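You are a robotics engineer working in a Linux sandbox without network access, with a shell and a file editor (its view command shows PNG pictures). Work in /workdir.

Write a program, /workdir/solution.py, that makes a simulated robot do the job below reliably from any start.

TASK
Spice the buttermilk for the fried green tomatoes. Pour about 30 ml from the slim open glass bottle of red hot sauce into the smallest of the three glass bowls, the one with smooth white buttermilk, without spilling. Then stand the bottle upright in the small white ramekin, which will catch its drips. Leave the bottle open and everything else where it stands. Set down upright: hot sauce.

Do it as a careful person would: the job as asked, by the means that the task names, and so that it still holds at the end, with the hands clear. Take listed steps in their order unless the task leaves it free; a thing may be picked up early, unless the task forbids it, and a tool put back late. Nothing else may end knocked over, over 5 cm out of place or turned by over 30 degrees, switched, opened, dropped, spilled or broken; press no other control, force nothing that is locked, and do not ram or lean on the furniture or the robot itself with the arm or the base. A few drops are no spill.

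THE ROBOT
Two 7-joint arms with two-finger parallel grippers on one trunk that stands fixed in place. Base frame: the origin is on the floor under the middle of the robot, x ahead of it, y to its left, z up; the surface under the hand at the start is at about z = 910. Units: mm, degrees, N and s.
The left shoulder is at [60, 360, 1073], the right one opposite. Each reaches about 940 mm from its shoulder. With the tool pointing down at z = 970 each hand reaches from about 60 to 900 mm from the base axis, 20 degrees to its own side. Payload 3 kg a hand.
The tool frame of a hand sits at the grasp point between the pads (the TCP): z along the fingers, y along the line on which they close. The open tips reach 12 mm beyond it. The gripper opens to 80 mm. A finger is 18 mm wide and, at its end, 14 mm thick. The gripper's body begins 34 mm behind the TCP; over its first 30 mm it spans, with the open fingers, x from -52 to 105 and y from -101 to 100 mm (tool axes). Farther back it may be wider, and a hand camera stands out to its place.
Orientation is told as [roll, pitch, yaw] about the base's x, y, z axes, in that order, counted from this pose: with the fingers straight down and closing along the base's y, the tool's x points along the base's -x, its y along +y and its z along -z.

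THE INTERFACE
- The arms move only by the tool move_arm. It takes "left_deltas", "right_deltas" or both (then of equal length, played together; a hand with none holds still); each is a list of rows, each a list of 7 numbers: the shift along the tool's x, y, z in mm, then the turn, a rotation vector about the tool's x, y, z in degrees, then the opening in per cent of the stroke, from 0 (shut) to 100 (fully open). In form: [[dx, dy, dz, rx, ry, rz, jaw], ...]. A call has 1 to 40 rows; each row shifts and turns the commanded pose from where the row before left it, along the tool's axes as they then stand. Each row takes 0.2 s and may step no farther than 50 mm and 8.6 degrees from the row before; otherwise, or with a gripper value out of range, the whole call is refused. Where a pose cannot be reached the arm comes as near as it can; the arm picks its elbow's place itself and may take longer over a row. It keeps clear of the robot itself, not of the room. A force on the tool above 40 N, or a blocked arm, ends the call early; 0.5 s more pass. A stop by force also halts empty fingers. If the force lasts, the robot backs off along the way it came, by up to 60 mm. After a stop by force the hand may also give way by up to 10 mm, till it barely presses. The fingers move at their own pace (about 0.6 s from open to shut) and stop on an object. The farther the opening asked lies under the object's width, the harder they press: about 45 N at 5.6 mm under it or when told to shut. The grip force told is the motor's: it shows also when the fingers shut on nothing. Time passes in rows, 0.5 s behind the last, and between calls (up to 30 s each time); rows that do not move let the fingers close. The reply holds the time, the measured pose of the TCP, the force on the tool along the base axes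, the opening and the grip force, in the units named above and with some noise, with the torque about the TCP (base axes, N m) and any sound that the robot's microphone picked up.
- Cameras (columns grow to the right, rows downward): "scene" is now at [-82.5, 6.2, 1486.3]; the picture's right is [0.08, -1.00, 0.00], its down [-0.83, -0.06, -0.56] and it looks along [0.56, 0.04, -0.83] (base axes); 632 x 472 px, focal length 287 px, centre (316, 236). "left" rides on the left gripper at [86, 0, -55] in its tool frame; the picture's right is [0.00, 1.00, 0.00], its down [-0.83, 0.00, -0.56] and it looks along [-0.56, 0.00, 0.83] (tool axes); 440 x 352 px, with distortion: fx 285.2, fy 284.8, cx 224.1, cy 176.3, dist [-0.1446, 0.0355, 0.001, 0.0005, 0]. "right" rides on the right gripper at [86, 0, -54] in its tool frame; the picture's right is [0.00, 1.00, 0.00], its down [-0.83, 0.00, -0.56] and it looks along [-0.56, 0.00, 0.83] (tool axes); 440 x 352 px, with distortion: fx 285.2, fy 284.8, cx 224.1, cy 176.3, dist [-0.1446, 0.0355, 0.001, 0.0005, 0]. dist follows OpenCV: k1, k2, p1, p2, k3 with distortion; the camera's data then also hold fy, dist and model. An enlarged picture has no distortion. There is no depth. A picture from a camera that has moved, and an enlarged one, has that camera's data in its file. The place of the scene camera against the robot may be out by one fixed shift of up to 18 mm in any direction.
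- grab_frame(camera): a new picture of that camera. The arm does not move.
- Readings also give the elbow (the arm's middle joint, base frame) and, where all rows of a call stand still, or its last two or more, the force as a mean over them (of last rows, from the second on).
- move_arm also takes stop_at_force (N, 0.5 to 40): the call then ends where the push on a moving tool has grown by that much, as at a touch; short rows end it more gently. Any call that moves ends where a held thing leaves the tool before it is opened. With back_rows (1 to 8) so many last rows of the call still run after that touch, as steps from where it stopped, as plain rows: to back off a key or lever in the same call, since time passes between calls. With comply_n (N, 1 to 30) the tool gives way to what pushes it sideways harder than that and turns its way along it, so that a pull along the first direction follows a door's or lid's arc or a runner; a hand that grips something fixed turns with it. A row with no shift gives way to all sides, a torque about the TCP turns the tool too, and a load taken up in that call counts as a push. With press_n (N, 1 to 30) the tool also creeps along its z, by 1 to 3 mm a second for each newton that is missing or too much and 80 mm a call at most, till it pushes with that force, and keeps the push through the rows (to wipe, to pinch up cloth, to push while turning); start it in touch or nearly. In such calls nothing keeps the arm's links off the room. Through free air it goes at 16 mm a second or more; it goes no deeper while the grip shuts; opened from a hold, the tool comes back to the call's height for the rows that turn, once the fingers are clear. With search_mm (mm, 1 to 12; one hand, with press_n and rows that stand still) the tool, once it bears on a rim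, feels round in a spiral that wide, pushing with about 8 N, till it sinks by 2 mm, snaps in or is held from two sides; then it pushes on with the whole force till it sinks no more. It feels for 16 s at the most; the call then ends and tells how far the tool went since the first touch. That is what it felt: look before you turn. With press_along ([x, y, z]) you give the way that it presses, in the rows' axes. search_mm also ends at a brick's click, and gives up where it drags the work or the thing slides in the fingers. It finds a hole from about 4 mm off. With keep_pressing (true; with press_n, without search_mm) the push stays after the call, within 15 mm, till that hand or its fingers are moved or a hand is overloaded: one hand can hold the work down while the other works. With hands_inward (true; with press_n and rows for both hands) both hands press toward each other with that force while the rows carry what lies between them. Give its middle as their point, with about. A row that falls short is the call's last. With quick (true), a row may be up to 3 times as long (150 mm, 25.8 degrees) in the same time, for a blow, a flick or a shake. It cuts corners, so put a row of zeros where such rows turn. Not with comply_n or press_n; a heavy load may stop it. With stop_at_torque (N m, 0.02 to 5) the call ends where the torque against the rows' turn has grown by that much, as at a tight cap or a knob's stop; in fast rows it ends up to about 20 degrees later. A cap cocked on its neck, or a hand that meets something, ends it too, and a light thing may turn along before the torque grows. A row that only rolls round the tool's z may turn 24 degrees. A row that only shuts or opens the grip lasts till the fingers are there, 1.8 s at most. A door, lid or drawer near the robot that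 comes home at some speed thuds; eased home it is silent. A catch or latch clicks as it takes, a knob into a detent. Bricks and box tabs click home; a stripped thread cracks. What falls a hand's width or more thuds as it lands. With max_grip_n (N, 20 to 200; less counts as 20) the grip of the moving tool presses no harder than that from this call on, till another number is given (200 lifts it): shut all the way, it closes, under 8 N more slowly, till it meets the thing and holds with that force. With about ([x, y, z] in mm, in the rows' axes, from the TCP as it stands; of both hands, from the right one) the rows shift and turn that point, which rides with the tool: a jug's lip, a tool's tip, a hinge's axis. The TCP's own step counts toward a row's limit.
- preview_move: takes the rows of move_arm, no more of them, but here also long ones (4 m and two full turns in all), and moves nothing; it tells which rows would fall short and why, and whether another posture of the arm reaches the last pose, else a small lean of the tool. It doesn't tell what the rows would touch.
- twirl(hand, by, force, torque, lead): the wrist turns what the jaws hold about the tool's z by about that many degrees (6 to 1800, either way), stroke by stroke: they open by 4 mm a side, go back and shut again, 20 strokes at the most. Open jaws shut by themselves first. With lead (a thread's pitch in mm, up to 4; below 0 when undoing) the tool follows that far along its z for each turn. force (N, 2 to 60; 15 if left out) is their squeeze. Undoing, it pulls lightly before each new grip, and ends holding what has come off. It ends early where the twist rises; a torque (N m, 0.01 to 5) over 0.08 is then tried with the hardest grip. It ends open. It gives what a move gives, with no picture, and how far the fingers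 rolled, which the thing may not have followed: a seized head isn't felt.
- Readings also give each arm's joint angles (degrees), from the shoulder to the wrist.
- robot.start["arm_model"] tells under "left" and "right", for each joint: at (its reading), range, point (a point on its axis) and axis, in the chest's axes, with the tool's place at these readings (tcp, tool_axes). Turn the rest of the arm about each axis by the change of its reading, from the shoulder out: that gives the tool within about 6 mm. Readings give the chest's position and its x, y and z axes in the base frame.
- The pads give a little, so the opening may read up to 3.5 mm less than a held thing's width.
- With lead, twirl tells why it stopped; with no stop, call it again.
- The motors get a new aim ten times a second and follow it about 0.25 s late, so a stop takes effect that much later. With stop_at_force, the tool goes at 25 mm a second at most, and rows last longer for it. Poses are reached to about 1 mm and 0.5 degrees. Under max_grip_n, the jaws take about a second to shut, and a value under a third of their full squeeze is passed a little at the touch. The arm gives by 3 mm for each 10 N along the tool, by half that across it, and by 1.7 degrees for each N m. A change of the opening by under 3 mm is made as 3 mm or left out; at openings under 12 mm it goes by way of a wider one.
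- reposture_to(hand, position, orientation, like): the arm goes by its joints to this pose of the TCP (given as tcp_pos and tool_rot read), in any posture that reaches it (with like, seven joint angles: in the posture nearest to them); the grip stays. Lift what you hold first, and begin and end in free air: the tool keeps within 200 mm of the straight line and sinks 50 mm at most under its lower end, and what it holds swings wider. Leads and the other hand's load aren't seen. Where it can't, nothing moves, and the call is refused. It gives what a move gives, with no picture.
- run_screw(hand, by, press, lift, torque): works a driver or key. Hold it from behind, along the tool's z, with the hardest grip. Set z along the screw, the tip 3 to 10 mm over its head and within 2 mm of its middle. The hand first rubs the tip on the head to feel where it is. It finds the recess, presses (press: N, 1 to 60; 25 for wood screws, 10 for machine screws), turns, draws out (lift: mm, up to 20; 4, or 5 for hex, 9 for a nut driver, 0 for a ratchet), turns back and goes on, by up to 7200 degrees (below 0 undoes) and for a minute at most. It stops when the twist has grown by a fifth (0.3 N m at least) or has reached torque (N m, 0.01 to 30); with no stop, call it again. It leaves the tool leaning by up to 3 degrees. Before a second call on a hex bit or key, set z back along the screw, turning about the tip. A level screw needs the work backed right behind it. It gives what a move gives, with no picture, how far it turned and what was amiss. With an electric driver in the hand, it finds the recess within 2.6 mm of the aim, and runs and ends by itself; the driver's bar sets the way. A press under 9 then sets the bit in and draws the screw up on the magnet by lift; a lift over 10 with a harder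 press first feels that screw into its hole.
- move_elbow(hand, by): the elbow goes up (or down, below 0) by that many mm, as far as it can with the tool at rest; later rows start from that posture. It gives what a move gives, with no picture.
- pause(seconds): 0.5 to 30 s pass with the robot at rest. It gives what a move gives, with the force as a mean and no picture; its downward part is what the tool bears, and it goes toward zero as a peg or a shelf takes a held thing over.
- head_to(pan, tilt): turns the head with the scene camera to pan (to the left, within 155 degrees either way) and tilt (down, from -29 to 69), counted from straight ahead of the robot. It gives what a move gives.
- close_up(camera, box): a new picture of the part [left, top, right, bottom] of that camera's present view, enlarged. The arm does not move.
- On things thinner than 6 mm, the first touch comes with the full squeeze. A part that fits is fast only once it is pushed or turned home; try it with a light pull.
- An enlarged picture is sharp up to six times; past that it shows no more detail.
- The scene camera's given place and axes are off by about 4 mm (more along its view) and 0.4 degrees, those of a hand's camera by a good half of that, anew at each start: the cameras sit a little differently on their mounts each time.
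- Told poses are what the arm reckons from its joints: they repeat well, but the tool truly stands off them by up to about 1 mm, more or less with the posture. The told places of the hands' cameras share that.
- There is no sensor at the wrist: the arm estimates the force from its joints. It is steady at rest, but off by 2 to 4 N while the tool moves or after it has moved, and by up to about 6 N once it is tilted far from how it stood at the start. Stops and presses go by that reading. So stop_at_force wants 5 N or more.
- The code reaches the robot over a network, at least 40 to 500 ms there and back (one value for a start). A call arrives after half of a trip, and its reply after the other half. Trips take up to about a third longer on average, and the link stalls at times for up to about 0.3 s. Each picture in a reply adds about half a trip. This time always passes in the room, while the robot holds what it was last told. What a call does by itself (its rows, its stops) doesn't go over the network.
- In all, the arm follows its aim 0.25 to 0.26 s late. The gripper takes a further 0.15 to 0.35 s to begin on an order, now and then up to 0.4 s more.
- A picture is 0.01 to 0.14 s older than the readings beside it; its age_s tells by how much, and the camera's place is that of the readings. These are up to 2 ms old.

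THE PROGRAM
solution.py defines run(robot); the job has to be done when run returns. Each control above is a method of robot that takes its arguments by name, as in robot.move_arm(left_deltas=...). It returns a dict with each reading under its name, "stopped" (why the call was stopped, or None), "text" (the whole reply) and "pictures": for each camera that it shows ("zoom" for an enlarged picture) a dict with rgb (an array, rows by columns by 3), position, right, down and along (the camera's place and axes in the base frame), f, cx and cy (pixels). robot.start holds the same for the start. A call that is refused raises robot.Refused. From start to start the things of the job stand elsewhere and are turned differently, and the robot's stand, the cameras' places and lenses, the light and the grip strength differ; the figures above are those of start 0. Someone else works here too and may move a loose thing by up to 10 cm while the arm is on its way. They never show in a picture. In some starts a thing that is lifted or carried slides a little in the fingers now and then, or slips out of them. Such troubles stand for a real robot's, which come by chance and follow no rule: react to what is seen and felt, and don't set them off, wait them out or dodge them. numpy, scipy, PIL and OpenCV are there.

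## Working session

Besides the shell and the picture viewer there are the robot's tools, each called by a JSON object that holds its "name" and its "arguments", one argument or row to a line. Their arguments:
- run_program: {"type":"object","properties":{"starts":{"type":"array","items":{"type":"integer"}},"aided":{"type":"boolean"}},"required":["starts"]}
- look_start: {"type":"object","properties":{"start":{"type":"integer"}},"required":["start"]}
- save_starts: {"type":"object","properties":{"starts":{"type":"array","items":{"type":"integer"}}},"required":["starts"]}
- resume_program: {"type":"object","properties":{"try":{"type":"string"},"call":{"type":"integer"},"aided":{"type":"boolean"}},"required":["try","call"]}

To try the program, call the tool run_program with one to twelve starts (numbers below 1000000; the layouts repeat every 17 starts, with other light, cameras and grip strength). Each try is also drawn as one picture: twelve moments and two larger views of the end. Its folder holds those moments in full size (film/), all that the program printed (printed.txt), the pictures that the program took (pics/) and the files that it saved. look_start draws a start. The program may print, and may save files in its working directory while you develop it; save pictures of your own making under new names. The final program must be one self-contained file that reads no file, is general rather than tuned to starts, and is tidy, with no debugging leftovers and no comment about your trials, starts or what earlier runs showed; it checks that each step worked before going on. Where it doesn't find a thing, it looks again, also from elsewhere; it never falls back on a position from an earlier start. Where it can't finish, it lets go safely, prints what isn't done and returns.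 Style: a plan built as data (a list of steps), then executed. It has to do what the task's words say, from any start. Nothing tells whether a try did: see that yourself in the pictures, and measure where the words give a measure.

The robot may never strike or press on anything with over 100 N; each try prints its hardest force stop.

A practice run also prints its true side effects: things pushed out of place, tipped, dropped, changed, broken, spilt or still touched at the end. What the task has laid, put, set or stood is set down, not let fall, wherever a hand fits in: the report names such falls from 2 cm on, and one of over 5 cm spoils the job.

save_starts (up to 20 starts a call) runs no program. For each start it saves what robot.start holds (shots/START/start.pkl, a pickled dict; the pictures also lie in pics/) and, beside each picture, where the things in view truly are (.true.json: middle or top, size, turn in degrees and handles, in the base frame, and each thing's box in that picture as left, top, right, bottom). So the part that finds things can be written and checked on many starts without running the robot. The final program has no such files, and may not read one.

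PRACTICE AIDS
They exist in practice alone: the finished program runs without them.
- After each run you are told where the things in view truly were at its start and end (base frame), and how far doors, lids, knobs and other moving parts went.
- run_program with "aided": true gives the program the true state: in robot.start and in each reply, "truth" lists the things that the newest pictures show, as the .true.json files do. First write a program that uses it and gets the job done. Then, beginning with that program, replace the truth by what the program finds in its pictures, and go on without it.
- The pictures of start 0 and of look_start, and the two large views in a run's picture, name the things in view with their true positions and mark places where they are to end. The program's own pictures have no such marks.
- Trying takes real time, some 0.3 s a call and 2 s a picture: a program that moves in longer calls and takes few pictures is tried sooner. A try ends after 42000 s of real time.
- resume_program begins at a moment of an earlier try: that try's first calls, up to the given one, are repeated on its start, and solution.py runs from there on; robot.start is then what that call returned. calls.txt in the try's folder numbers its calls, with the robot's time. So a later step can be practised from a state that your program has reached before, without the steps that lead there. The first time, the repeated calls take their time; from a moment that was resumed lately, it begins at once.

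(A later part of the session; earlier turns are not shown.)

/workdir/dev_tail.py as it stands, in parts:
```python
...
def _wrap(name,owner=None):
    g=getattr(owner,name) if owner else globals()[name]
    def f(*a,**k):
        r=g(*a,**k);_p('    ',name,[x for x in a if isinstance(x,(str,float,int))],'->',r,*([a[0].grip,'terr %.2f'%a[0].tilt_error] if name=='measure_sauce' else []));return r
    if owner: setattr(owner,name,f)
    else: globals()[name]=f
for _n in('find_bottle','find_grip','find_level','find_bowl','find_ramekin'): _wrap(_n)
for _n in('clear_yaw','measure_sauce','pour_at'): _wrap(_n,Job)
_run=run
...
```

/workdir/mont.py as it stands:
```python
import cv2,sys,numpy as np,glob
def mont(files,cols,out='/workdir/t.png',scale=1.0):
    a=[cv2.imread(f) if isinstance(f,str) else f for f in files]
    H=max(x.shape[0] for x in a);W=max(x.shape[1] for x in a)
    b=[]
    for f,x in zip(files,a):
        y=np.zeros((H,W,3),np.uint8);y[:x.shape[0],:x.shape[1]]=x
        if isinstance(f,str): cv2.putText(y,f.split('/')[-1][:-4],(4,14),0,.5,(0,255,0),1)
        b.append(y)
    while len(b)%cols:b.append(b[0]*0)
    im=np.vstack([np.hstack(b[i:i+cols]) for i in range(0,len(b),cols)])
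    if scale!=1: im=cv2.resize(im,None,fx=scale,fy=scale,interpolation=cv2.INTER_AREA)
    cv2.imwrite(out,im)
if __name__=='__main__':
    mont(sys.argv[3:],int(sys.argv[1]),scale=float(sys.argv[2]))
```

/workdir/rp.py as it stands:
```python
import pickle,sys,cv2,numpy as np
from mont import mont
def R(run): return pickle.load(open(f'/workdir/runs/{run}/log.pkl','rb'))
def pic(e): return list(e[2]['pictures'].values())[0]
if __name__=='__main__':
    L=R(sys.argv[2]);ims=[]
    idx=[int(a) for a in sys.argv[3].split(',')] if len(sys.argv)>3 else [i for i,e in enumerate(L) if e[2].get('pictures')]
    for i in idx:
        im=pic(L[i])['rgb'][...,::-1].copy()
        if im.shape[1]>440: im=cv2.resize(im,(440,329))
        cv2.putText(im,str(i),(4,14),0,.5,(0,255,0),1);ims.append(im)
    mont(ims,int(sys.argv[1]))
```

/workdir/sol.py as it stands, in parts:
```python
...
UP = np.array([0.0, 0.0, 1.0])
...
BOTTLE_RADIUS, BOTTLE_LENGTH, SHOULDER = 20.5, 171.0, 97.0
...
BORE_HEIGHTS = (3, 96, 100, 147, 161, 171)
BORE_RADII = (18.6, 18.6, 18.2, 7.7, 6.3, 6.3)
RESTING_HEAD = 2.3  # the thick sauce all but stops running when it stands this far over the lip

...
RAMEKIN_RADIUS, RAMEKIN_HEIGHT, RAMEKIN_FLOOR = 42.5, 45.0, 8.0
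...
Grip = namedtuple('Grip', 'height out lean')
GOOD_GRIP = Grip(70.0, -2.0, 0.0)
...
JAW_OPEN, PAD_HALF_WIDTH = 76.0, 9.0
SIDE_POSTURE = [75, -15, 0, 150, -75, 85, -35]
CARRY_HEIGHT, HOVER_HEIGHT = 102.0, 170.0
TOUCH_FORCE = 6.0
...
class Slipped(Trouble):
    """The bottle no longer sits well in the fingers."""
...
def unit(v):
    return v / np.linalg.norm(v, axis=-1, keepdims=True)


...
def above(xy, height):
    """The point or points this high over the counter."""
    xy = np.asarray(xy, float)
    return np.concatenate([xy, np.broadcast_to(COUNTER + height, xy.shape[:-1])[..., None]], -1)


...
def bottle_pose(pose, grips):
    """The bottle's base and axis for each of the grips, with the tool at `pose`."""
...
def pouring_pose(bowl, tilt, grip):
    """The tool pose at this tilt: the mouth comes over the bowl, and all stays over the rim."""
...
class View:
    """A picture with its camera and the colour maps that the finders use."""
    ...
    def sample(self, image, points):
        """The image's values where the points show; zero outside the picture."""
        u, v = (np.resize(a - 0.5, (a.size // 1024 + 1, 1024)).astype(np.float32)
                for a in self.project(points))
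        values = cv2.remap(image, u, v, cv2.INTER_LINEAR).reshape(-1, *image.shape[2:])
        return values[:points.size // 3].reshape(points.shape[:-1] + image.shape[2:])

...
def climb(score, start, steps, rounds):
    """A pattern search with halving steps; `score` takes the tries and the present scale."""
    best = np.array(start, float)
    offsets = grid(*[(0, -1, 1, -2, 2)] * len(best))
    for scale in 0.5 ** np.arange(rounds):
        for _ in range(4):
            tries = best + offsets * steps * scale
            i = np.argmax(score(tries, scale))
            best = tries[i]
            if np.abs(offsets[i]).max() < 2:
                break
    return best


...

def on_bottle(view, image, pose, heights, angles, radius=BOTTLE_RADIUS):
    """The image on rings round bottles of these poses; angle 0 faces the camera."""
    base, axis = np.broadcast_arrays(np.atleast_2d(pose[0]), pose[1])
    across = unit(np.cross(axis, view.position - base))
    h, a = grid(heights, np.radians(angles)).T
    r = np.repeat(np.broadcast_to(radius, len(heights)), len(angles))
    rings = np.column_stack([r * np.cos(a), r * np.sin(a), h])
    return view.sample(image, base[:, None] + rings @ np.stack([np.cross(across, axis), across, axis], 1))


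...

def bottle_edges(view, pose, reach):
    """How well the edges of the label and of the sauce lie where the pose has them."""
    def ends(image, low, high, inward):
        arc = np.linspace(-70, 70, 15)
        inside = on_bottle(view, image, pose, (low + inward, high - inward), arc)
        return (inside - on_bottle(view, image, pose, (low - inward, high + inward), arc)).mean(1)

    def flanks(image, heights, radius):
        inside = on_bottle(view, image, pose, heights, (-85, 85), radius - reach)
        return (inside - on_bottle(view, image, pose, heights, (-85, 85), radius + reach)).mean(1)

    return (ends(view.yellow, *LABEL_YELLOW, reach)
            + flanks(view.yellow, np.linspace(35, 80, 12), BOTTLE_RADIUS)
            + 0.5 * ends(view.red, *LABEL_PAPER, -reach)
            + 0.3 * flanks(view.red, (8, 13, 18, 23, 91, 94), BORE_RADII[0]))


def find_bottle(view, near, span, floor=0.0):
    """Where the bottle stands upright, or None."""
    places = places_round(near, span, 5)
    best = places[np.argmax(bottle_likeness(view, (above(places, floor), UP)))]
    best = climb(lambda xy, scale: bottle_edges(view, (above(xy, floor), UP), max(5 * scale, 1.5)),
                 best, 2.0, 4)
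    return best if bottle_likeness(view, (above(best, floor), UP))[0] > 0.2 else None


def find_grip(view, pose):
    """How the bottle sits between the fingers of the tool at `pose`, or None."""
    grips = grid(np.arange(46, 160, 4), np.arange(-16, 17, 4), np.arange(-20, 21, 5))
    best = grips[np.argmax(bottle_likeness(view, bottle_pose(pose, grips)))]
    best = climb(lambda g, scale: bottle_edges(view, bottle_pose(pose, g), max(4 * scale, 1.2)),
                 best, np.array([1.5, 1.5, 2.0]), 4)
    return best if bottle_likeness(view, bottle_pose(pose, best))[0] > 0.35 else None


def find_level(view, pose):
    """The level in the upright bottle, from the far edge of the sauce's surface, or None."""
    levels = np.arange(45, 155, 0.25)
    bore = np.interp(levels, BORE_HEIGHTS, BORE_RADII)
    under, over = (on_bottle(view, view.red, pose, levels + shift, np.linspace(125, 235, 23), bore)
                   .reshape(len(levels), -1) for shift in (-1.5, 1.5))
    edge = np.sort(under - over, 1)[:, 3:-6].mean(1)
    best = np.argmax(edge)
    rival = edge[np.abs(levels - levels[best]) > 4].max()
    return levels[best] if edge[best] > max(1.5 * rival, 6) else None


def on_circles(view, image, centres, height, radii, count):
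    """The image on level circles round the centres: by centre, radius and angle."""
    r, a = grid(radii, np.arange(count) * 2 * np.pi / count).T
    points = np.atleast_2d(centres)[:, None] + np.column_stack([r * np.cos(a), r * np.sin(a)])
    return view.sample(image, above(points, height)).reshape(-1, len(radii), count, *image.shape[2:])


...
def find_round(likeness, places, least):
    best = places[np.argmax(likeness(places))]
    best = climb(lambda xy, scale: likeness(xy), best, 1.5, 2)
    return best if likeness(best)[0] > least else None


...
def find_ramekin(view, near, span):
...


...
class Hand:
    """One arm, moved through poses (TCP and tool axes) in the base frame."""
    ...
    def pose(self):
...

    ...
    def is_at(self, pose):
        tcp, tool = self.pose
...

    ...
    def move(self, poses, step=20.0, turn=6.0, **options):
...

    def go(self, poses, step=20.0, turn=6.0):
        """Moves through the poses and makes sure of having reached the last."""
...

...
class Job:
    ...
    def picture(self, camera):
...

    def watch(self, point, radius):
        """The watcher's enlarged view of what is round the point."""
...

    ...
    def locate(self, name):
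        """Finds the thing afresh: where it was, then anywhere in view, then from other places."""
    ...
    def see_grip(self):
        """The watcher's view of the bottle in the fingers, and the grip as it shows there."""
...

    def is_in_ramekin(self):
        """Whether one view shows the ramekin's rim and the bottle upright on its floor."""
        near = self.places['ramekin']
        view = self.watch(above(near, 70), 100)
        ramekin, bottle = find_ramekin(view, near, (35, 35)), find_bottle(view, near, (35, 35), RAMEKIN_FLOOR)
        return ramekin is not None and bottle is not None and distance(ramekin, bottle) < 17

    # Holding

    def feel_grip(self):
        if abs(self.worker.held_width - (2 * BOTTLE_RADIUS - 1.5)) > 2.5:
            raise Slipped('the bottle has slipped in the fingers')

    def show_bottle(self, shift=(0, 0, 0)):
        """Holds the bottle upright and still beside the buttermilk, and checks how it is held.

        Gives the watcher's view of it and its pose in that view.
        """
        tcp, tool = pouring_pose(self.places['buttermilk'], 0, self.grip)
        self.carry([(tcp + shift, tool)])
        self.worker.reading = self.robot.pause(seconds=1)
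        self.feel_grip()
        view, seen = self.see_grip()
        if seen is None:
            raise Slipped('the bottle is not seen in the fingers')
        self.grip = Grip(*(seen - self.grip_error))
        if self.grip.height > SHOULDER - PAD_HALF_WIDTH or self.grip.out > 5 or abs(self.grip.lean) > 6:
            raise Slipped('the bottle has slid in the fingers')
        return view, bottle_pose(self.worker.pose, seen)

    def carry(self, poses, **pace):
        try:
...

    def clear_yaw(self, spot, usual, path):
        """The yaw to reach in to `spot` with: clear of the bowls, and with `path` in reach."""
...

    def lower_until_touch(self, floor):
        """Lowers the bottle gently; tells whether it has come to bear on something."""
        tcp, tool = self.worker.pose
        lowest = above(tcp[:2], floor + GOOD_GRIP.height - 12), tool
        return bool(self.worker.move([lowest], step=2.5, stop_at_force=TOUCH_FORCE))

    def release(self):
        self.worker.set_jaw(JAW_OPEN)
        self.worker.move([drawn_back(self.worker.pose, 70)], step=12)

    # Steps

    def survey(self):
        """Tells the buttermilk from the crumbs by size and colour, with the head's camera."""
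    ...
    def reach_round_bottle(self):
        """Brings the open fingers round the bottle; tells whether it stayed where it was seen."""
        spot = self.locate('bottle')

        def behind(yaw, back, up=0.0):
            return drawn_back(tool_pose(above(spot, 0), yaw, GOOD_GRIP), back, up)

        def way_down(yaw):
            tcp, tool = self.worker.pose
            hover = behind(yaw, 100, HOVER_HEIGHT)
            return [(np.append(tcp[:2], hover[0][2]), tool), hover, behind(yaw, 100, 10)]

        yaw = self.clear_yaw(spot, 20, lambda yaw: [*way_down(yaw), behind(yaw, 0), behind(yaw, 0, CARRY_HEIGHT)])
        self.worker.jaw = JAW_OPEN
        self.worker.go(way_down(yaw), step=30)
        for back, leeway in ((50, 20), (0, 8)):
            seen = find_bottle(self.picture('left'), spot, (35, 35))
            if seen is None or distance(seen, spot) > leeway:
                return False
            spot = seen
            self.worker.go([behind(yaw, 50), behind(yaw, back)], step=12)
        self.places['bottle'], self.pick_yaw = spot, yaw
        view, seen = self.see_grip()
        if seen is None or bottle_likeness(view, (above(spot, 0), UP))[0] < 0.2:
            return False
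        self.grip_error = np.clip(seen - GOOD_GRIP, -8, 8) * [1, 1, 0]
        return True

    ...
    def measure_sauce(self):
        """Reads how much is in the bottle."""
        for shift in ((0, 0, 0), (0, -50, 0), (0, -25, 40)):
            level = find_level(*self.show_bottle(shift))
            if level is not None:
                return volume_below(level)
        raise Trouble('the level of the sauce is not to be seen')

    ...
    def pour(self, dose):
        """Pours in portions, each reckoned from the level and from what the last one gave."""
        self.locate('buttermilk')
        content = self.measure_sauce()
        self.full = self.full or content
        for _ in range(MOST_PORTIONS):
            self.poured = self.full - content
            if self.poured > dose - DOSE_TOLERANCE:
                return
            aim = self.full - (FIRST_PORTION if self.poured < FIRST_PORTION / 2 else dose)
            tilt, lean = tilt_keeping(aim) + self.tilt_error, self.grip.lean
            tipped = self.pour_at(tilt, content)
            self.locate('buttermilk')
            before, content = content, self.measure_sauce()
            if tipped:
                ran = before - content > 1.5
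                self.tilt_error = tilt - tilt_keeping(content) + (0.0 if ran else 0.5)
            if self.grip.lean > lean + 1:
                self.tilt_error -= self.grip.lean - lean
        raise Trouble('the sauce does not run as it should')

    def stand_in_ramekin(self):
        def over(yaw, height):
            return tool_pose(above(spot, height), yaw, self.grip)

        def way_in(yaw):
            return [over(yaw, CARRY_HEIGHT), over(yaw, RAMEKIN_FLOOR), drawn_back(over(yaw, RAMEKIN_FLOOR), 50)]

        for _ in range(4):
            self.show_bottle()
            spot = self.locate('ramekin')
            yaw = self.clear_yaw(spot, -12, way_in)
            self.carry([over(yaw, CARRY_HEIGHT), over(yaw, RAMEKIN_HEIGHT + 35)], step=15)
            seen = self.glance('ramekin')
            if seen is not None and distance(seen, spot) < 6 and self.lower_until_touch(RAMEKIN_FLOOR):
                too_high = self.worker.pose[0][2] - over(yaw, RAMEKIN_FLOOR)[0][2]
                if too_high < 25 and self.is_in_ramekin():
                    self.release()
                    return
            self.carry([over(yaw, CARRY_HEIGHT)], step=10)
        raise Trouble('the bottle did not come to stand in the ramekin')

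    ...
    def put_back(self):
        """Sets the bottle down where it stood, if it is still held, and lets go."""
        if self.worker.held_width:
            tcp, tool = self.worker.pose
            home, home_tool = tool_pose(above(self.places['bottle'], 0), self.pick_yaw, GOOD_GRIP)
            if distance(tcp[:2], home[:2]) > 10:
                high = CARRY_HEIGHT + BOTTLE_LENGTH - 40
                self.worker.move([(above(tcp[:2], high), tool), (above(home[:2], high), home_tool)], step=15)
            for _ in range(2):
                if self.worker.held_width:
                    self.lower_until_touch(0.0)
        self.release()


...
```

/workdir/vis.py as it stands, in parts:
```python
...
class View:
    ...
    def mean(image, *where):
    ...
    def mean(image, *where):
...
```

```bash
cd /workdir && python3 - <<'E'
s=open('sol.py').read()
def rep(a,b):
    global s
    assert s.count(a)==1,(s.count(a),a)
    s=s.replace(a,b)
def between(a,b,new):
    global s
    i=s.index(a);j=s.index(b,i)
    s=s[:i]+new+s[j:]
rep('102.0, 170.0','102.0, 200.0')
rep('RESTING_HEAD = 2.3','RESTING_HEAD = 3.0')
between('def on_bottle(','def bottle_edges(','''def bottle_axes(view, pose):
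    """For each pose: the bottle's base, and the rows toward the camera, across, and along it."""
    base, axis = np.broadcast_arrays(np.atleast_2d(pose[0]), pose[1])
    across = unit(np.cross(axis, view.position - base))
    return base, np.stack([np.cross(across, axis), across, axis], 1)


def on_rings(view, image, pose, heights, angles, radius):
    """The image at points round the bottle, by pose and point; angle 0 faces the camera."""
    base, axes = bottle_axes(view, pose)
    h, a, r = (x.ravel() for x in np.broadcast_arrays(heights, np.radians(angles), radius))
    return view.sample(image, base[:, None] + np.column_stack([r * np.cos(a), r * np.sin(a), h]) @ axes)


def on_bottle(view, image, pose, heights, angles, radius=BOTTLE_RADIUS):
    """For each pose, the image's mean over all these heights and angles."""
    return on_rings(view, image, pose, np.array(heights)[:, None], angles, radius).mean(1)


def bottle_likeness(view, pose):
    """From 0 to 1: a yellow label between red sauce, and neither colour beside it."""
    label = on_bottle(view, view.is_yellow, pose, (37, 47, 57, 67, 77), (-60, -35, -12, 12, 35, 60))
    sauce = on_bottle(view, view.is_red, pose, (10, 18, 93, 99), (-55, -25, 0, 25, 55))
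    beside = on_bottle(view, view.is_yellow + view.is_red, pose, (15, 40, 57, 75, 95), (-90, 90), 29)
    return label * np.minimum(0.5 + sauce, 1) * (1 - beside)


''')
rep('''        inside = on_bottle(view, image, pose, (low + inward, high - inward), arc)
        return (inside - on_bottle(view, image, pose, (low - inward, high + inward), arc)).mean(1)
''','''        return (on_bottle(view, image, pose, (low + inward, high - inward), arc)
                - on_bottle(view, image, pose, (low - inward, high + inward), arc))
''')
rep('''        inside = on_bottle(view, image, pose, heights, (-85, 85), radius - reach)
        return (inside - on_bottle(view, image, pose, heights, (-85, 85), radius + reach)).mean(1)
''','''        return (on_bottle(view, image, pose, heights, (-85, 85), radius - reach)
                - on_bottle(view, image, pose, heights, (-85, 85), radius + reach))
''')
rep('def find_bottle(view, near, span, floor=0.0):','def find_bottle(view, near, span, floor=0.0, least=0.25):')
rep('[0] > 0.2 else None','[0] > least else None')
rep('[0] > 0.35 else None','[0] > 0.3 else None')
between('def find_level(','def on_circles(','''def find_level(view, pose):
    """Where the sauce's surface cuts the bottle's axis, from its far edge; or None."""
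    levels, far = np.arange(40, 155, 0.25), np.linspace(125, 235, 23)
    front, across, along = bottle_axes(view, pose)[1][0] @ UP
    slope = -(front * np.cos(np.radians(far)) + across * np.sin(np.radians(far))) / along
    heights = levels[:, None]
    for _ in range(2):
        bore = np.interp(heights, BORE_HEIGHTS, BORE_RADII)
        heights = levels[:, None] + bore * slope
    under, over = (on_rings(view, view.red, pose, heights + shift, far, bore).reshape(heights.shape)
                   for shift in (-2, 2))
    edge = np.sort(under - over, 1)[:, 3:-6].mean(1)
    best = np.argmax(edge)
    rival = edge[np.abs(levels - levels[best]) > 5].max()
    return levels[best] if edge[best] > max(1.5 * rival, 8) else None


''')
between('    def is_in_ramekin(','    # Holding','''    def off_ramekin(self, height):
        """The way from the upright bottle, its base this high, to the ramekin's middle; or None."""
        near = self.places['ramekin']
        view = self.watch(above(near, height + 40), 100)
        ramekin, bottle = find_ramekin(view, near, (35, 35)), find_bottle(view, near, (35, 35), height)
        return None if ramekin is None or bottle is None else ramekin - bottle

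    def is_in_ramekin(self):
        off = self.off_ramekin(RAMEKIN_FLOOR)
        return off is not None and np.linalg.norm(off) < 17

''')
rep('''    def show_bottle(self, shift=(0, 0, 0)):
        """Holds the bottle upright and still beside the buttermilk, and checks how it is held.

        Gives the watcher's view of it and its pose in that view.
        """
        tcp, tool = pouring_pose(self.places['buttermilk'], 0, self.grip)
        self.carry([(tcp + shift, tool)])
        self.worker.reading = self.robot.pause(seconds=1)
        self.feel_grip()
        view, seen = self.see_grip()
        if seen is None:
            raise Slipped('the bottle is not seen in the fingers')
        self.grip = Grip(*(seen - self.grip_error))
        if self.grip.height > SHOULDER - PAD_HALF_WIDTH or self.grip.out > 5 or abs(self.grip.lean) > 6:
            raise Slipped('the bottle has slid in the fingers')
        return view, bottle_pose(self.worker.pose, seen)
''','''    def show_bottle(self, tip=0.0, shift=0.0):
        """Holds the bottle still beside the buttermilk, tipped toward the watcher, and looks."""
        tcp, tool = pouring_pose(self.places['buttermilk'], 0, self.grip)
        turn = Rotation.from_rotvec(tip * unit(np.cross(UP, self.watched.position - tcp)), degrees=True)
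        self.carry([(tcp + [0, shift, 0], turn.as_matrix() @ tool)], turn=4)
        self.worker.reading = self.robot.pause(seconds=1)
        self.feel_grip()
        view, seen = self.see_grip()
        if seen is None:
            raise Slipped('the bottle is not seen in the fingers')
        return view, seen

    def check_grip(self):
        """Notes how the bottle is held; the pads have to be well on its straight part."""
        _, seen = self.show_bottle()
        self.grip = Grip(*(seen - self.grip_error).tolist())
        if self.grip.height > SHOULDER - PAD_HALF_WIDTH or self.grip.out > 6 or abs(self.grip.lean) > 6:
            raise Slipped('the bottle has slid in the fingers')
''')
rep('''        for shift in ((0, 0, 0), (0, -50, 0), (0, -25, 40)):
            level = find_level(*self.show_bottle(shift))
''','''        self.check_grip()
        for tip, shift in ((16, 0), (24, 0), (10, -60), (20, -60)):
            view, seen = self.show_bottle(tip, shift)
            level = find_level(view, bottle_pose(self.worker.pose, seen))
''')
rep('"""Reads how much is in the bottle."""','"""Reads how much is in the bottle; tipped a little, it shows a level behind the label too."""')
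between('    def lower_until_touch(','    def release(','''    def lower_until_touch(self, floor):
        """Lowers the bottle gently; tells whether it bears on something, felt twice at one height."""
        tcp, tool = self.worker.pose
        lowest = above(tcp[:2], floor + GOOD_GRIP.height - 14), tool
        for attempt in range(5):
            before = self.worker.pose[0][2]
            if not self.worker.move([lowest], step=2.5, stop_at_force=TOUCH_FORCE) or not self.worker.held_width:
                return False
            if attempt and before - self.worker.pose[0][2] < 1.5:
                return True
        return False

''')
rep('''            for _ in range(2):
                if self.worker.held_width:
                    self.lower_until_touch(0.0)
''','''            self.lower_until_touch(0.0)
''')
rep('''            seen = find_bottle(self.picture('left'), spot, (35, 35))
''','''            seen = find_bottle(self.picture('left'), spot, (110, 110), least=0.15)
''')
rep('''            self.worker.go([behind(yaw, 50), behind(yaw, back)], step=12)
''','''            self.worker.move([behind(yaw, 50), behind(yaw, back)], step=10, stop_at_force=10)
            if not self.worker.is_at(behind(yaw, back)):
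                return False
''')
rep('''        spot = self.locate('bottle')

''','''        self.locate('buttermilk')
        spot = self.locate('bottle')

''')
rep("[0] < 0.2:","[0] < 0.15:")
between('        for _ in range(4):\n            self.show_bottle()','            self.carry([over(yaw, CARRY_HEIGHT)], step=10)','''        hover = RAMEKIN_HEIGHT + 25
        for _ in range(4):
            self.check_grip()
            spot = self.locate('ramekin')
            yaw = self.clear_yaw(spot, -12, way_in)
            self.carry([over(yaw, CARRY_HEIGHT), over(yaw, hover)], step=15)
            off = self.off_ramekin(hover)
            if off is not None and np.linalg.norm(off) < 18:
                spot = spot + off
                self.carry([over(yaw, hover)])
                touched = self.lower_until_touch(RAMEKIN_FLOOR)
                too_high = self.worker.pose[0][2] - over(yaw, RAMEKIN_FLOOR)[0][2]
                if touched and too_high < 25 and self.is_in_ramekin():
                    self.release()
                    return
''')
open('sol.py','w').write(s)
t=open('dev_tail.py').read()
t=t.replace("for _n in('clear_yaw','measure_sauce','pour_at'): _wrap(_n,Job)","for _n in('clear_yaw','measure_sauce','pour_at','off_ramekin'): _wrap(_n,Job)")
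t=t.replace("[a[0].grip,","[np.array(a[0].grip),")
open('dev_tail.py','w').write(t)
E
cat sol.py dev_tail.py > solution.py && python3 - <<'E'
from rp import *
from sol import *
L=R('009_start12')
for i in (31,39,47):
    v=View(pic(L[i]));h=Hand.__new__(Hand);h.side='left';h.reading=L[i-1][2]
    g=find_grip(v,h.pose);print(g,find_level(v,bottle_pose(h.pose,g)))
print(find_bottle(View(pic(L[16])),np.array([331,173.]),(110,110),least=.15))
E
```

```text
[68.25    3.8125 -1.5   ] 89.0
[68.0625  3.625  -1.5   ] 79.0
[68.4375  3.4375 -1.75  ] None
[331.75 173.5 ]
```

{"name": "run_program", "arguments": {
  "starts": [12,15,6,3]
}}

```text
start 12: the program ran to its end; ended at 226 s after 116 calls; force stops 0; side effects: none; picture: runs/010_start12/film.png
truly, at the start (base frame, mm): hot sauce bottle middle [332.0, 175.0, 995.0], turned 128.0 degrees; buttermilk bowl middle [428.0, 71.0, 949.0], turned 90.0 degrees; sauce bowl middle [356.0, -116.0, 933.0], turned -84.0 degrees; dial thermometer middle [357.0, 559.0, 1029.0], turned -11.0 degrees; green tomato slice middle [594.0, 290.0, 920.0], turned 90.0 degrees; flour bowl middle [540.0, -150.0, 963.0], turned 90.0 degrees; crumb bowl middle [429.0, 266.0, 956.0], turned 90.0 degrees; green tomato slice middle [700.0, 291.0, 920.0], turned -82.0 degrees; green tomato slice middle [584.0, 215.0, 921.0], turned 137.0 degrees; glass lid middle [430.0, 637.0, 1093.0], turned 71.0 degrees; salt jar cap middle [342.0, -305.0, 969.0], turned 102.0 degrees; green tomato slice middle [707.0, 206.0, 920.0], turned -35.0 degrees; baking tray middle [659.0, 176.0, 922.0], turned 88.0 degrees; paper towel middle [659.0, 177.0, 914.0], its own corners [[766.0, -2.0, 915.0], [776.0, 350.0, 914.0], [552.0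, 356.0, 914.0], [542.0, 4.0, 914.0]], 100% lying open; green tomato slice middle [587.0, 143.0, 920.0], turned -176.0 degrees; hot sauce cap middle [330.0, -210.0, 917.0], turned 90.0 degrees
truly, at the end (base frame, mm): hot sauce bottle middle [326.0, 178.0, 995.0], turned 128.0 degrees; buttermilk bowl middle [428.0, 71.0, 949.0], turned 90.0 degrees; sauce bowl middle [356.0, -116.0, 933.0], turned -84.0 degrees; crumb bowl middle [429.0, 266.0, 956.0], turned 90.0 degrees; flour bowl middle [540.0, -150.0, 963.0], turned 90.0 degrees; dial thermometer middle [357.0, 559.0, 1029.0], turned -11.0 degrees; salt jar cap middle [342.0, -305.0, 969.0], turned 102.0 degrees; green tomato slice middle [587.0, 143.0, 920.0], turned -176.0 degrees; green tomato slice middle [584.0, 215.0, 921.0], turned 137.0 degrees; green tomato slice middle [597.0, 57.0, 920.0], turned -129.0 degrees; hot sauce cap middle [330.0, -210.0, 917.0], turned 90.0 degrees; teaspoon middle [715.0, -70.0, 917.0], turned 176.0 degrees; salt jar middle [342.0, -305.0, 942.0], turned 102.0 degrees
Gripping anew: the bottle has slipped in the fingers.
Gripping anew: the bottle has slipped in the fingers.
Gripping anew: the bottle has slid in the fingers.
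Stopped: the level of the sauce is not to be seen. About 14 ml are poured.
Not done: pour 30 ml into the buttermilk; stand the bottle in the ramekin; take the hand away; see that the bottle stands upright in the ramekin.

start 15: the program ran to its end; ended at 141 s after 86 calls; force stops 0; side effects: none; picture: runs/010_start15/film.png
truly, at the start (base frame, mm): hot sauce bottle middle [282.0, 75.0, 995.0], turned 128.0 degrees; buttermilk bowl middle [378.0, -29.0, 949.0], turned 90.0 degrees; sauce bowl middle [286.0, -191.0, 933.0], turned -21.0 degrees; green tomato slice middle [534.0, 115.0, 921.0], turned 137.0 degrees; green tomato slice middle [544.0, 191.0, 920.0], turned 90.0 degrees; crumb bowl middle [379.0, 166.0, 956.0], turned 90.0 degrees; green tomato slice middle [537.0, 43.0, 920.0], turned -176.0 degrees; baking tray middle [609.0, 76.0, 922.0], turned 88.0 degrees; paper towel middle [609.0, 77.0, 914.0], its own corners [[716.0, -102.0, 915.0], [726.0, 250.0, 914.0], [502.0, 256.0, 914.0], [492.0, -96.0, 914.0]], 100% lying open; green tomato slice middle [650.0, 191.0, 920.0], turned -82.0 degrees; green tomato slice middle [657.0, 106.0, 920.0], turned -35.0 degrees; flour bowl middle [490.0, -250.0, 963.0], turned 90.0 degrees; green tomato slice middle [646.0, 26.0, 920.0], turned 12.0 degrees; dial thermometer middle [307.0, 459.0, 1029.0], turned -10.0 degrees; green tomato slice middle [547.0, -42.0, 920.0], turned -129.0 degrees; whisk middle [550.0, -425.0, 937.0], turned -180.0 degrees
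truly, at the end (base frame, mm): hot sauce bottle middle [281.0, 74.0, 995.0], turned 128.0 degrees; buttermilk bowl middle [378.0, -29.0, 949.0], turned 90.0 degrees; sauce bowl middle [286.0, -191.0, 933.0], turned -21.0 degrees; crumb bowl middle [379.0, 166.0, 956.0], turned 90.0 degrees; flour bowl middle [490.0, -250.0, 963.0], turned 90.0 degrees; dial thermometer middle [307.0, 459.0, 1029.0], turned -10.0 degrees; salt jar cap middle [292.0, -405.0, 969.0], turned 102.0 degrees; green tomato slice middle [537.0, 43.0, 920.0], turned -176.0 degrees; green tomato slice middle [534.0, 115.0, 921.0], turned 137.0 degrees; hot sauce cap middle [280.0, -310.0, 917.0], turned 90.0 degrees; green tomato slice middle [547.0, -42.0, 920.0], turned -129.0 degrees; salt jar middle [292.0, -405.0, 942.0], turned 102.0 degrees; green tomato slice middle [544.0, 191.0, 920.0], turned 90.0 degrees
Stopped: the level of the sauce is not to be seen. About -22 ml are poured.
Not done: pour 30 ml into the buttermilk; stand the bottle in the ramekin; take the hand away; see that the bottle stands upright in the ramekin.

start 6: the program ran to its end; ended at 112 s after 66 calls; force stops 0; side effects: none; picture: runs/010_start6/film.png
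truly, at the start (base frame, mm): hot sauce bottle middle [332.0, 125.0, 995.0], turned 128.0 degrees; buttermilk bowl middle [428.0, 21.0, 949.0], turned 90.0 degrees; sauce bowl middle [321.0, -130.0, 933.0], turned 87.0 degrees; dial thermometer middle [357.0, 509.0, 1029.0], turned -11.0 degrees; crumb bowl middle [429.0, 216.0, 956.0], turned 90.0 degrees; green tomato slice middle [594.0, 240.0, 920.0], turned 90.0 degrees; green tomato slice middle [584.0, 165.0, 921.0], turned 137.0 degrees; flour bowl middle [540.0, -200.0, 963.0], turned 90.0 degrees; green tomato slice middle [587.0, 93.0, 920.0], turned -176.0 degrees; glass lid middle [430.0, 587.0, 1093.0], turned 71.0 degrees; baking tray middle [659.0, 126.0, 922.0], turned 88.0 degrees; paper towel middle [659.0, 127.0, 914.0], its own corners [[766.0, -52.0, 915.0], [776.0, 300.0, 914.0], [552.0, 306.0, 914.0], [542.0, -46.0, 914.0]], 100% lying open; green tomato slice middle [700.0, 241.0, 920.0], turned -82.0 degrees; salt jar cap middle [342.0, -355.0, 969.0], turned 102.0 degrees; green tomato slice middle [707.0, 156.0, 920.0], turned -35.0 degrees; green tomato slice middle [597.0, 7.0, 920.0], turned -129.0 degrees
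truly, at the end (base frame, mm): hot sauce bottle middle [321.0, -132.0, 1003.0], turned 97.0 degrees; buttermilk bowl middle [428.0, 21.0, 949.0], turned 90.0 degrees; sauce bowl middle [321.0, -130.0, 933.0], turned 87.0 degrees; hot sauce cap middle [330.0, -260.0, 917.0], turned 90.0 degrees; salt jar cap middle [342.0, -355.0, 969.0], turned 102.0 degrees; flour bowl middle [540.0, -200.0, 963.0], turned 90.0 degrees; salt jar middle [342.0, -355.0, 942.0], turned 102.0 degrees; green tomato slice middle [597.0, 7.0, 920.0], turned -129.0 degrees; teaspoon middle [715.0, -120.0, 917.0], turned 176.0 degrees; crumb bowl middle [429.0, 216.0, 956.0], turned 90.0 degrees
Done: about 28 ml poured, and the bottle stands in the ramekin.

start 3: the program ran to its end; ended at 99 s after 66 calls; force stops 0; side effects: none; picture: runs/010_start3/film.png
truly, at the start (base frame, mm): hot sauce bottle middle [332.0, 125.0, 995.0], turned 128.0 degrees; buttermilk bowl middle [428.0, 21.0, 949.0], turned 90.0 degrees; sauce bowl middle [327.0, -144.0, 933.0], turned 145.0 degrees; dial thermometer middle [357.0, 509.0, 1029.0], turned -11.0 degrees; flour bowl middle [540.0, -200.0, 963.0], turned 90.0 degrees; green tomato slice middle [594.0, 240.0, 920.0], turned 90.0 degrees; crumb bowl middle [429.0, 216.0, 956.0], turned 90.0 degrees; glass lid middle [430.0, 587.0, 1093.0], turned 71.0 degrees; green tomato slice middle [584.0, 165.0, 921.0], turned 137.0 degrees; green tomato slice middle [700.0, 241.0, 920.0], turned -82.0 degrees; green tomato slice middle [707.0, 156.0, 920.0], turned -35.0 degrees; electric skillet middle [432.0, 581.0, 992.0], turned 90.0 degrees; baking tray middle [659.0, 126.0, 922.0], turned 88.0 degrees; paper towel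 middle [659.0, 127.0, 914.0], its own corners [[766.0, -52.0, 915.0], [776.0, 300.0, 914.0], [552.0, 306.0, 914.0], [542.0, -46.0, 914.0]], 100% lying open; salt jar cap middle [342.0, -355.0, 969.0], turned 102.0 degrees; green tomato slice middle [587.0, 93.0, 920.0], turned -176.0 degrees
truly, at the end (base frame, mm): hot sauce bottle middle [326.0, -143.0, 1004.0], turned 96.0 degrees; buttermilk bowl middle [428.0, 21.0, 949.0], turned 90.0 degrees; sauce bowl middle [327.0, -144.0, 933.0], turned 145.0 degrees; hot sauce cap middle [330.0, -260.0, 917.0], turned 90.0 degrees; salt jar cap middle [342.0, -355.0, 969.0], turned 102.0 degrees; salt jar middle [342.0, -355.0, 942.0], turned 102.0 degrees; flour bowl middle [540.0, -200.0, 963.0], turned 90.0 degrees; green tomato slice middle [597.0, 7.0, 920.0], turned -129.0 degrees; teaspoon middle [715.0, -120.0, 917.0], turned 176.0 degrees
Done: about 31 ml poured, and the bottle stands in the ramekin.
```

```bash
cd /workdir; for s in 12 15 6 3; do echo == $s; grep -E -B0 "measure|pour_at|stopped|find_grip|find_level|off_ram|None" runs/010_start$s/log.txt | sed -e 's/stopped in row/STOP/' -e 's/(left hand)//' -e 's/\([0-9]\.[0-9]\)[0-9]\{5,\}/\1/g' | cut -c1-150 | tr -s ' ' ; done
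```

```text
== 12
 find_grip [] -> [66.9 4. -0.5]
--
22 move_arm 37.4 left 40 [333.3, 174.0, 1033.2] [-0.5, 79.9, -160.5] w 31.5 35.1 F [0.5, -2.0, 2.4] STOP 22 : the force on the tool changed by as much
23 move_arm 38.7 left 27 [333.5, 174.1, 1033.1] [-0.5, 79.9, -160.4] w 31.5 35.3 F [0.1, 0.8, 2.5] STOP 3 : the force on the tool changed by as much a
--
 find_grip [] -> [65.8 4.2 -0.5]
--
36 move_arm 60.9 left 17 [332.0, 172.3, 1078.7] [-1.0, 79.5, -161.1] w 27.7 0.0 F [-2.8, 0.4, 2.3] STOP 17 : the held thing left the tool; the command
--
 find_grip [] -> [67.3 4. -1. ]
--
 find_grip [] -> [88.9 2.1 -2. ]
--
56 move_arm 104.5 left 31 [328.8, 180.6, 1000.4] [0.4, 79.9, -159.8] w 38.8 36.1 F [-2.9, 0.7, 4.3] STOP 19 : the force on the tool changed by as much
57 move_arm 105.8 left 14 [328.7, 180.5, 1000.4] [0.1, 79.9, -160.1] w 38.8 35.9 F [-1.9, 0.2, 5.2] STOP 3 : the force on the tool changed by as much 
--
 find_grip [] -> [67.1 3.6 -1.2]
--
 find_grip [] -> [66.9 3.2 -1.5]
--
 find_grip [] -> [65.4 3.2 -0.8]
 find_level [] -> 89.25
 measure_sauce [] -> 93.7 [69.8 -2.4 -1.5] terr 0.00
--
 pour_at [87.3, 93.7] -> True
--
 find_grip [] -> [66.6 3.2 -1. ]
--
 find_grip [] -> [64.6 2.9 -0.8]
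 find_level [] -> 76.25
 measure_sauce [] -> 79.6 [69.4 -2.4 -1. ] terr 0.00
--
 pour_at [89.1, 79.6] -> True
--
 find_grip [] -> [66.9 3.1 -1.5]
--
 find_grip [] -> [65.9 3.1 -2.2]
 find_level [] -> None
--
 find_grip [] -> [65.3 3.1 -1.5]
 find_level [] -> None
--
 find_grip [] -> [65.9 3.2 -2.5]
 find_level [] -> None
--
 find_grip [] -> [64.6 3.4 -2.2]
 find_level [] -> None
--
111 move_arm 218.0 left 31 [327.0, 178.5, 979.5] [-0.6, 80.4, -160.4] w 39.0 36.6 F [-2.7, -1.9, 3.0] STOP 30 : the force on the tool changed by as mu
112 move_arm 219.3 left 6 [327.0, 178.6, 979.4] [-0.6, 80.3, -160.4] w 39.0 36.1 F [-4.0, -2.3, 4.1] STOP 2 : the force on the tool changed by as much
== 15
 find_grip [] -> [68.6 -3.4 0.5]
--
 find_grip [] -> [70.6 -3.6 -1.5]
--
 find_grip [] -> [72.2 -4.2 -1.2]
 find_level [] -> 91.5
 measure_sauce [] -> 96.1 [71.9 -2.2 -1.5] terr 0.00
--
 pour_at [87.0, 96.1] -> True
--
 find_grip [] -> [70.6 -3.6 -1.2]
--
 find_grip [] -> [71.1 -3.4 -1.2]
 find_level [] -> 78.75
 measure_sauce [] -> 82.3 [71.9 -2.2 -1.2] terr 0.00
--
 pour_at [88.9, 82.3] -> True
--
 find_grip [] -> [70.8 -3.8 -1.2]
--
 find_grip [] -> [70.9 -3.6 -1. ]
 find_level [] -> None
--
 find_grip [] -> [72.8 -3.4 0.5]
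 find_level [] -> None
--
 find_grip [] -> [72. -4.1 -2. ]
 find_level [] -> 115.25
 measure_sauce [] -> 118.4 [72.1 -2.4 -1.2] terr 0.72
--
 pour_at [95.4, 118.4] -> True
--
 find_grip [] -> [71.1 -3.8 -1.2]
--
 find_grip [] -> [71.9 -3.6 -1.5]
 find_level [] -> None
--
 find_grip [] -> [72.3 -4.2 -0.8]
 find_level [] -> None
--
 find_grip [] -> [71.7 -4. -2. ]
 find_level [] -> None
--
 find_grip [] -> [72.8 -4.1 -2.2]
 find_level [] -> None
--
81 move_arm 133.6 left 31 [285.9, 75.6, 979.9] [-1.8, 80.2, -161.7] w 38.9 42.2 F [1.9, 1.9, 4.0] STOP 27 : the force on the tool changed by as much a
82 move_arm 134.7 left 6 [285.9, 75.8, 979.9] [-1.8, 80.2, -161.7] w 38.9 41.5 F [1.9, 2.4, 4.0] STOP 2 : the force on the tool changed by as much as 
== 6
 find_grip [] -> [69.8 1.7 -0.5]
--
 find_grip [] -> [70.9 1.3 -1.8]
--
 find_grip [] -> [71.1 1.3 -2. ]
 find_level [] -> 132.75
 measure_sauce [] -> 127.5 [71.1 -2.4 -1.8] terr 0.00
--
 pour_at [83.0, 127.5] -> True
--
 find_grip [] -> [70.4 1.3 -1.5]
--
 find_grip [] -> [71.1 1.3 -2.2]
 find_level [] -> 104.0
 measure_sauce [] -> 109.2 [70.6 -2.4 -1.5] terr 0.00
--
 pour_at [84.6, 109.2] -> True
--
 find_grip [] -> [71.1 1.1 -1.8]
--
 find_grip [] -> [71.1 1.3 -2.2]
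 find_level [] -> 94.25
 measure_sauce [] -> 99.1 [71.3 -2.6 -1.8] terr 0.27
--
 find_grip [] -> [70.6 1.5 -1.5]
--
 off_ramekin [70.0] -> [-2.2 -1.8]
--
59 move_arm 102.7 left 31 [323.7, -132.5, 987.4] [0.8, 78.5, 169.0] w 38.9 39.6 F [-3.7, 0.2, 1.4] STOP 28 : the force on the tool changed by as much 
60 move_arm 104.0 left 6 [323.7, -132.5, 987.4] [0.7, 78.5, 169.0] w 38.9 39.8 F [-3.2, 0.2, 1.5] STOP 3 : the force on the tool changed by as much as
--
 off_ramekin [8.0] -> [1. 1.8]
--
 off_ramekin [8.0] -> [2.2 2. ]
== 3
 find_grip [] -> [70.6 -4.9 -0.5]
--
 find_grip [] -> [73.2 -5.5 -1.8]
--
 find_grip [] -> [76. -5.9 -1.5]
 find_level [] -> 129.75
 measure_sauce [] -> 126.3 [72.6 -2.6 -1.8] terr 0.00
--
 pour_at [83.2, 126.3] -> True
--
 find_grip [] -> [73.4 -5.7 -1.8]
--
 find_grip [] -> [76. -5.9 -1.8]
 find_level [] -> 102.25
 measure_sauce [] -> 107.6 [72.8 -2.8 -1.8] terr 0.00
--
 pour_at [84.7, 107.6] -> True
--
 find_grip [] -> [73.4 -5.5 -1.5]
--
 find_grip [] -> [76.6 -5.9 -1.8]
 find_level [] -> 90.5
 measure_sauce [] -> 95.1 [72.8 -2.6 -1.5] terr 0.19
--
 find_grip [] -> [73.6 -5.7 -1.8]
--
 off_ramekin [70.0] -> [ 1. -0.2]
--
59 move_arm 91.2 left 32 [333.6, -145.6, 988.3] [-1.5, 78.3, 166.7] w 38.9 41.0 F [0.9, -0.7, 1.6] STOP 29 : the force on the tool changed by as much 
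60 move_arm 92.3 left 6 [333.4, -145.6, 988.3] [-1.6, 78.4, 166.6] w 38.9 40.7 F [0.6, -1.7, 1.4] STOP 3 : the force on the tool changed by as much as
--
 off_ramekin [8.0] -> [-0.2 0.8]
--
 off_ramekin [8.0] -> [1.8 0.2]
```

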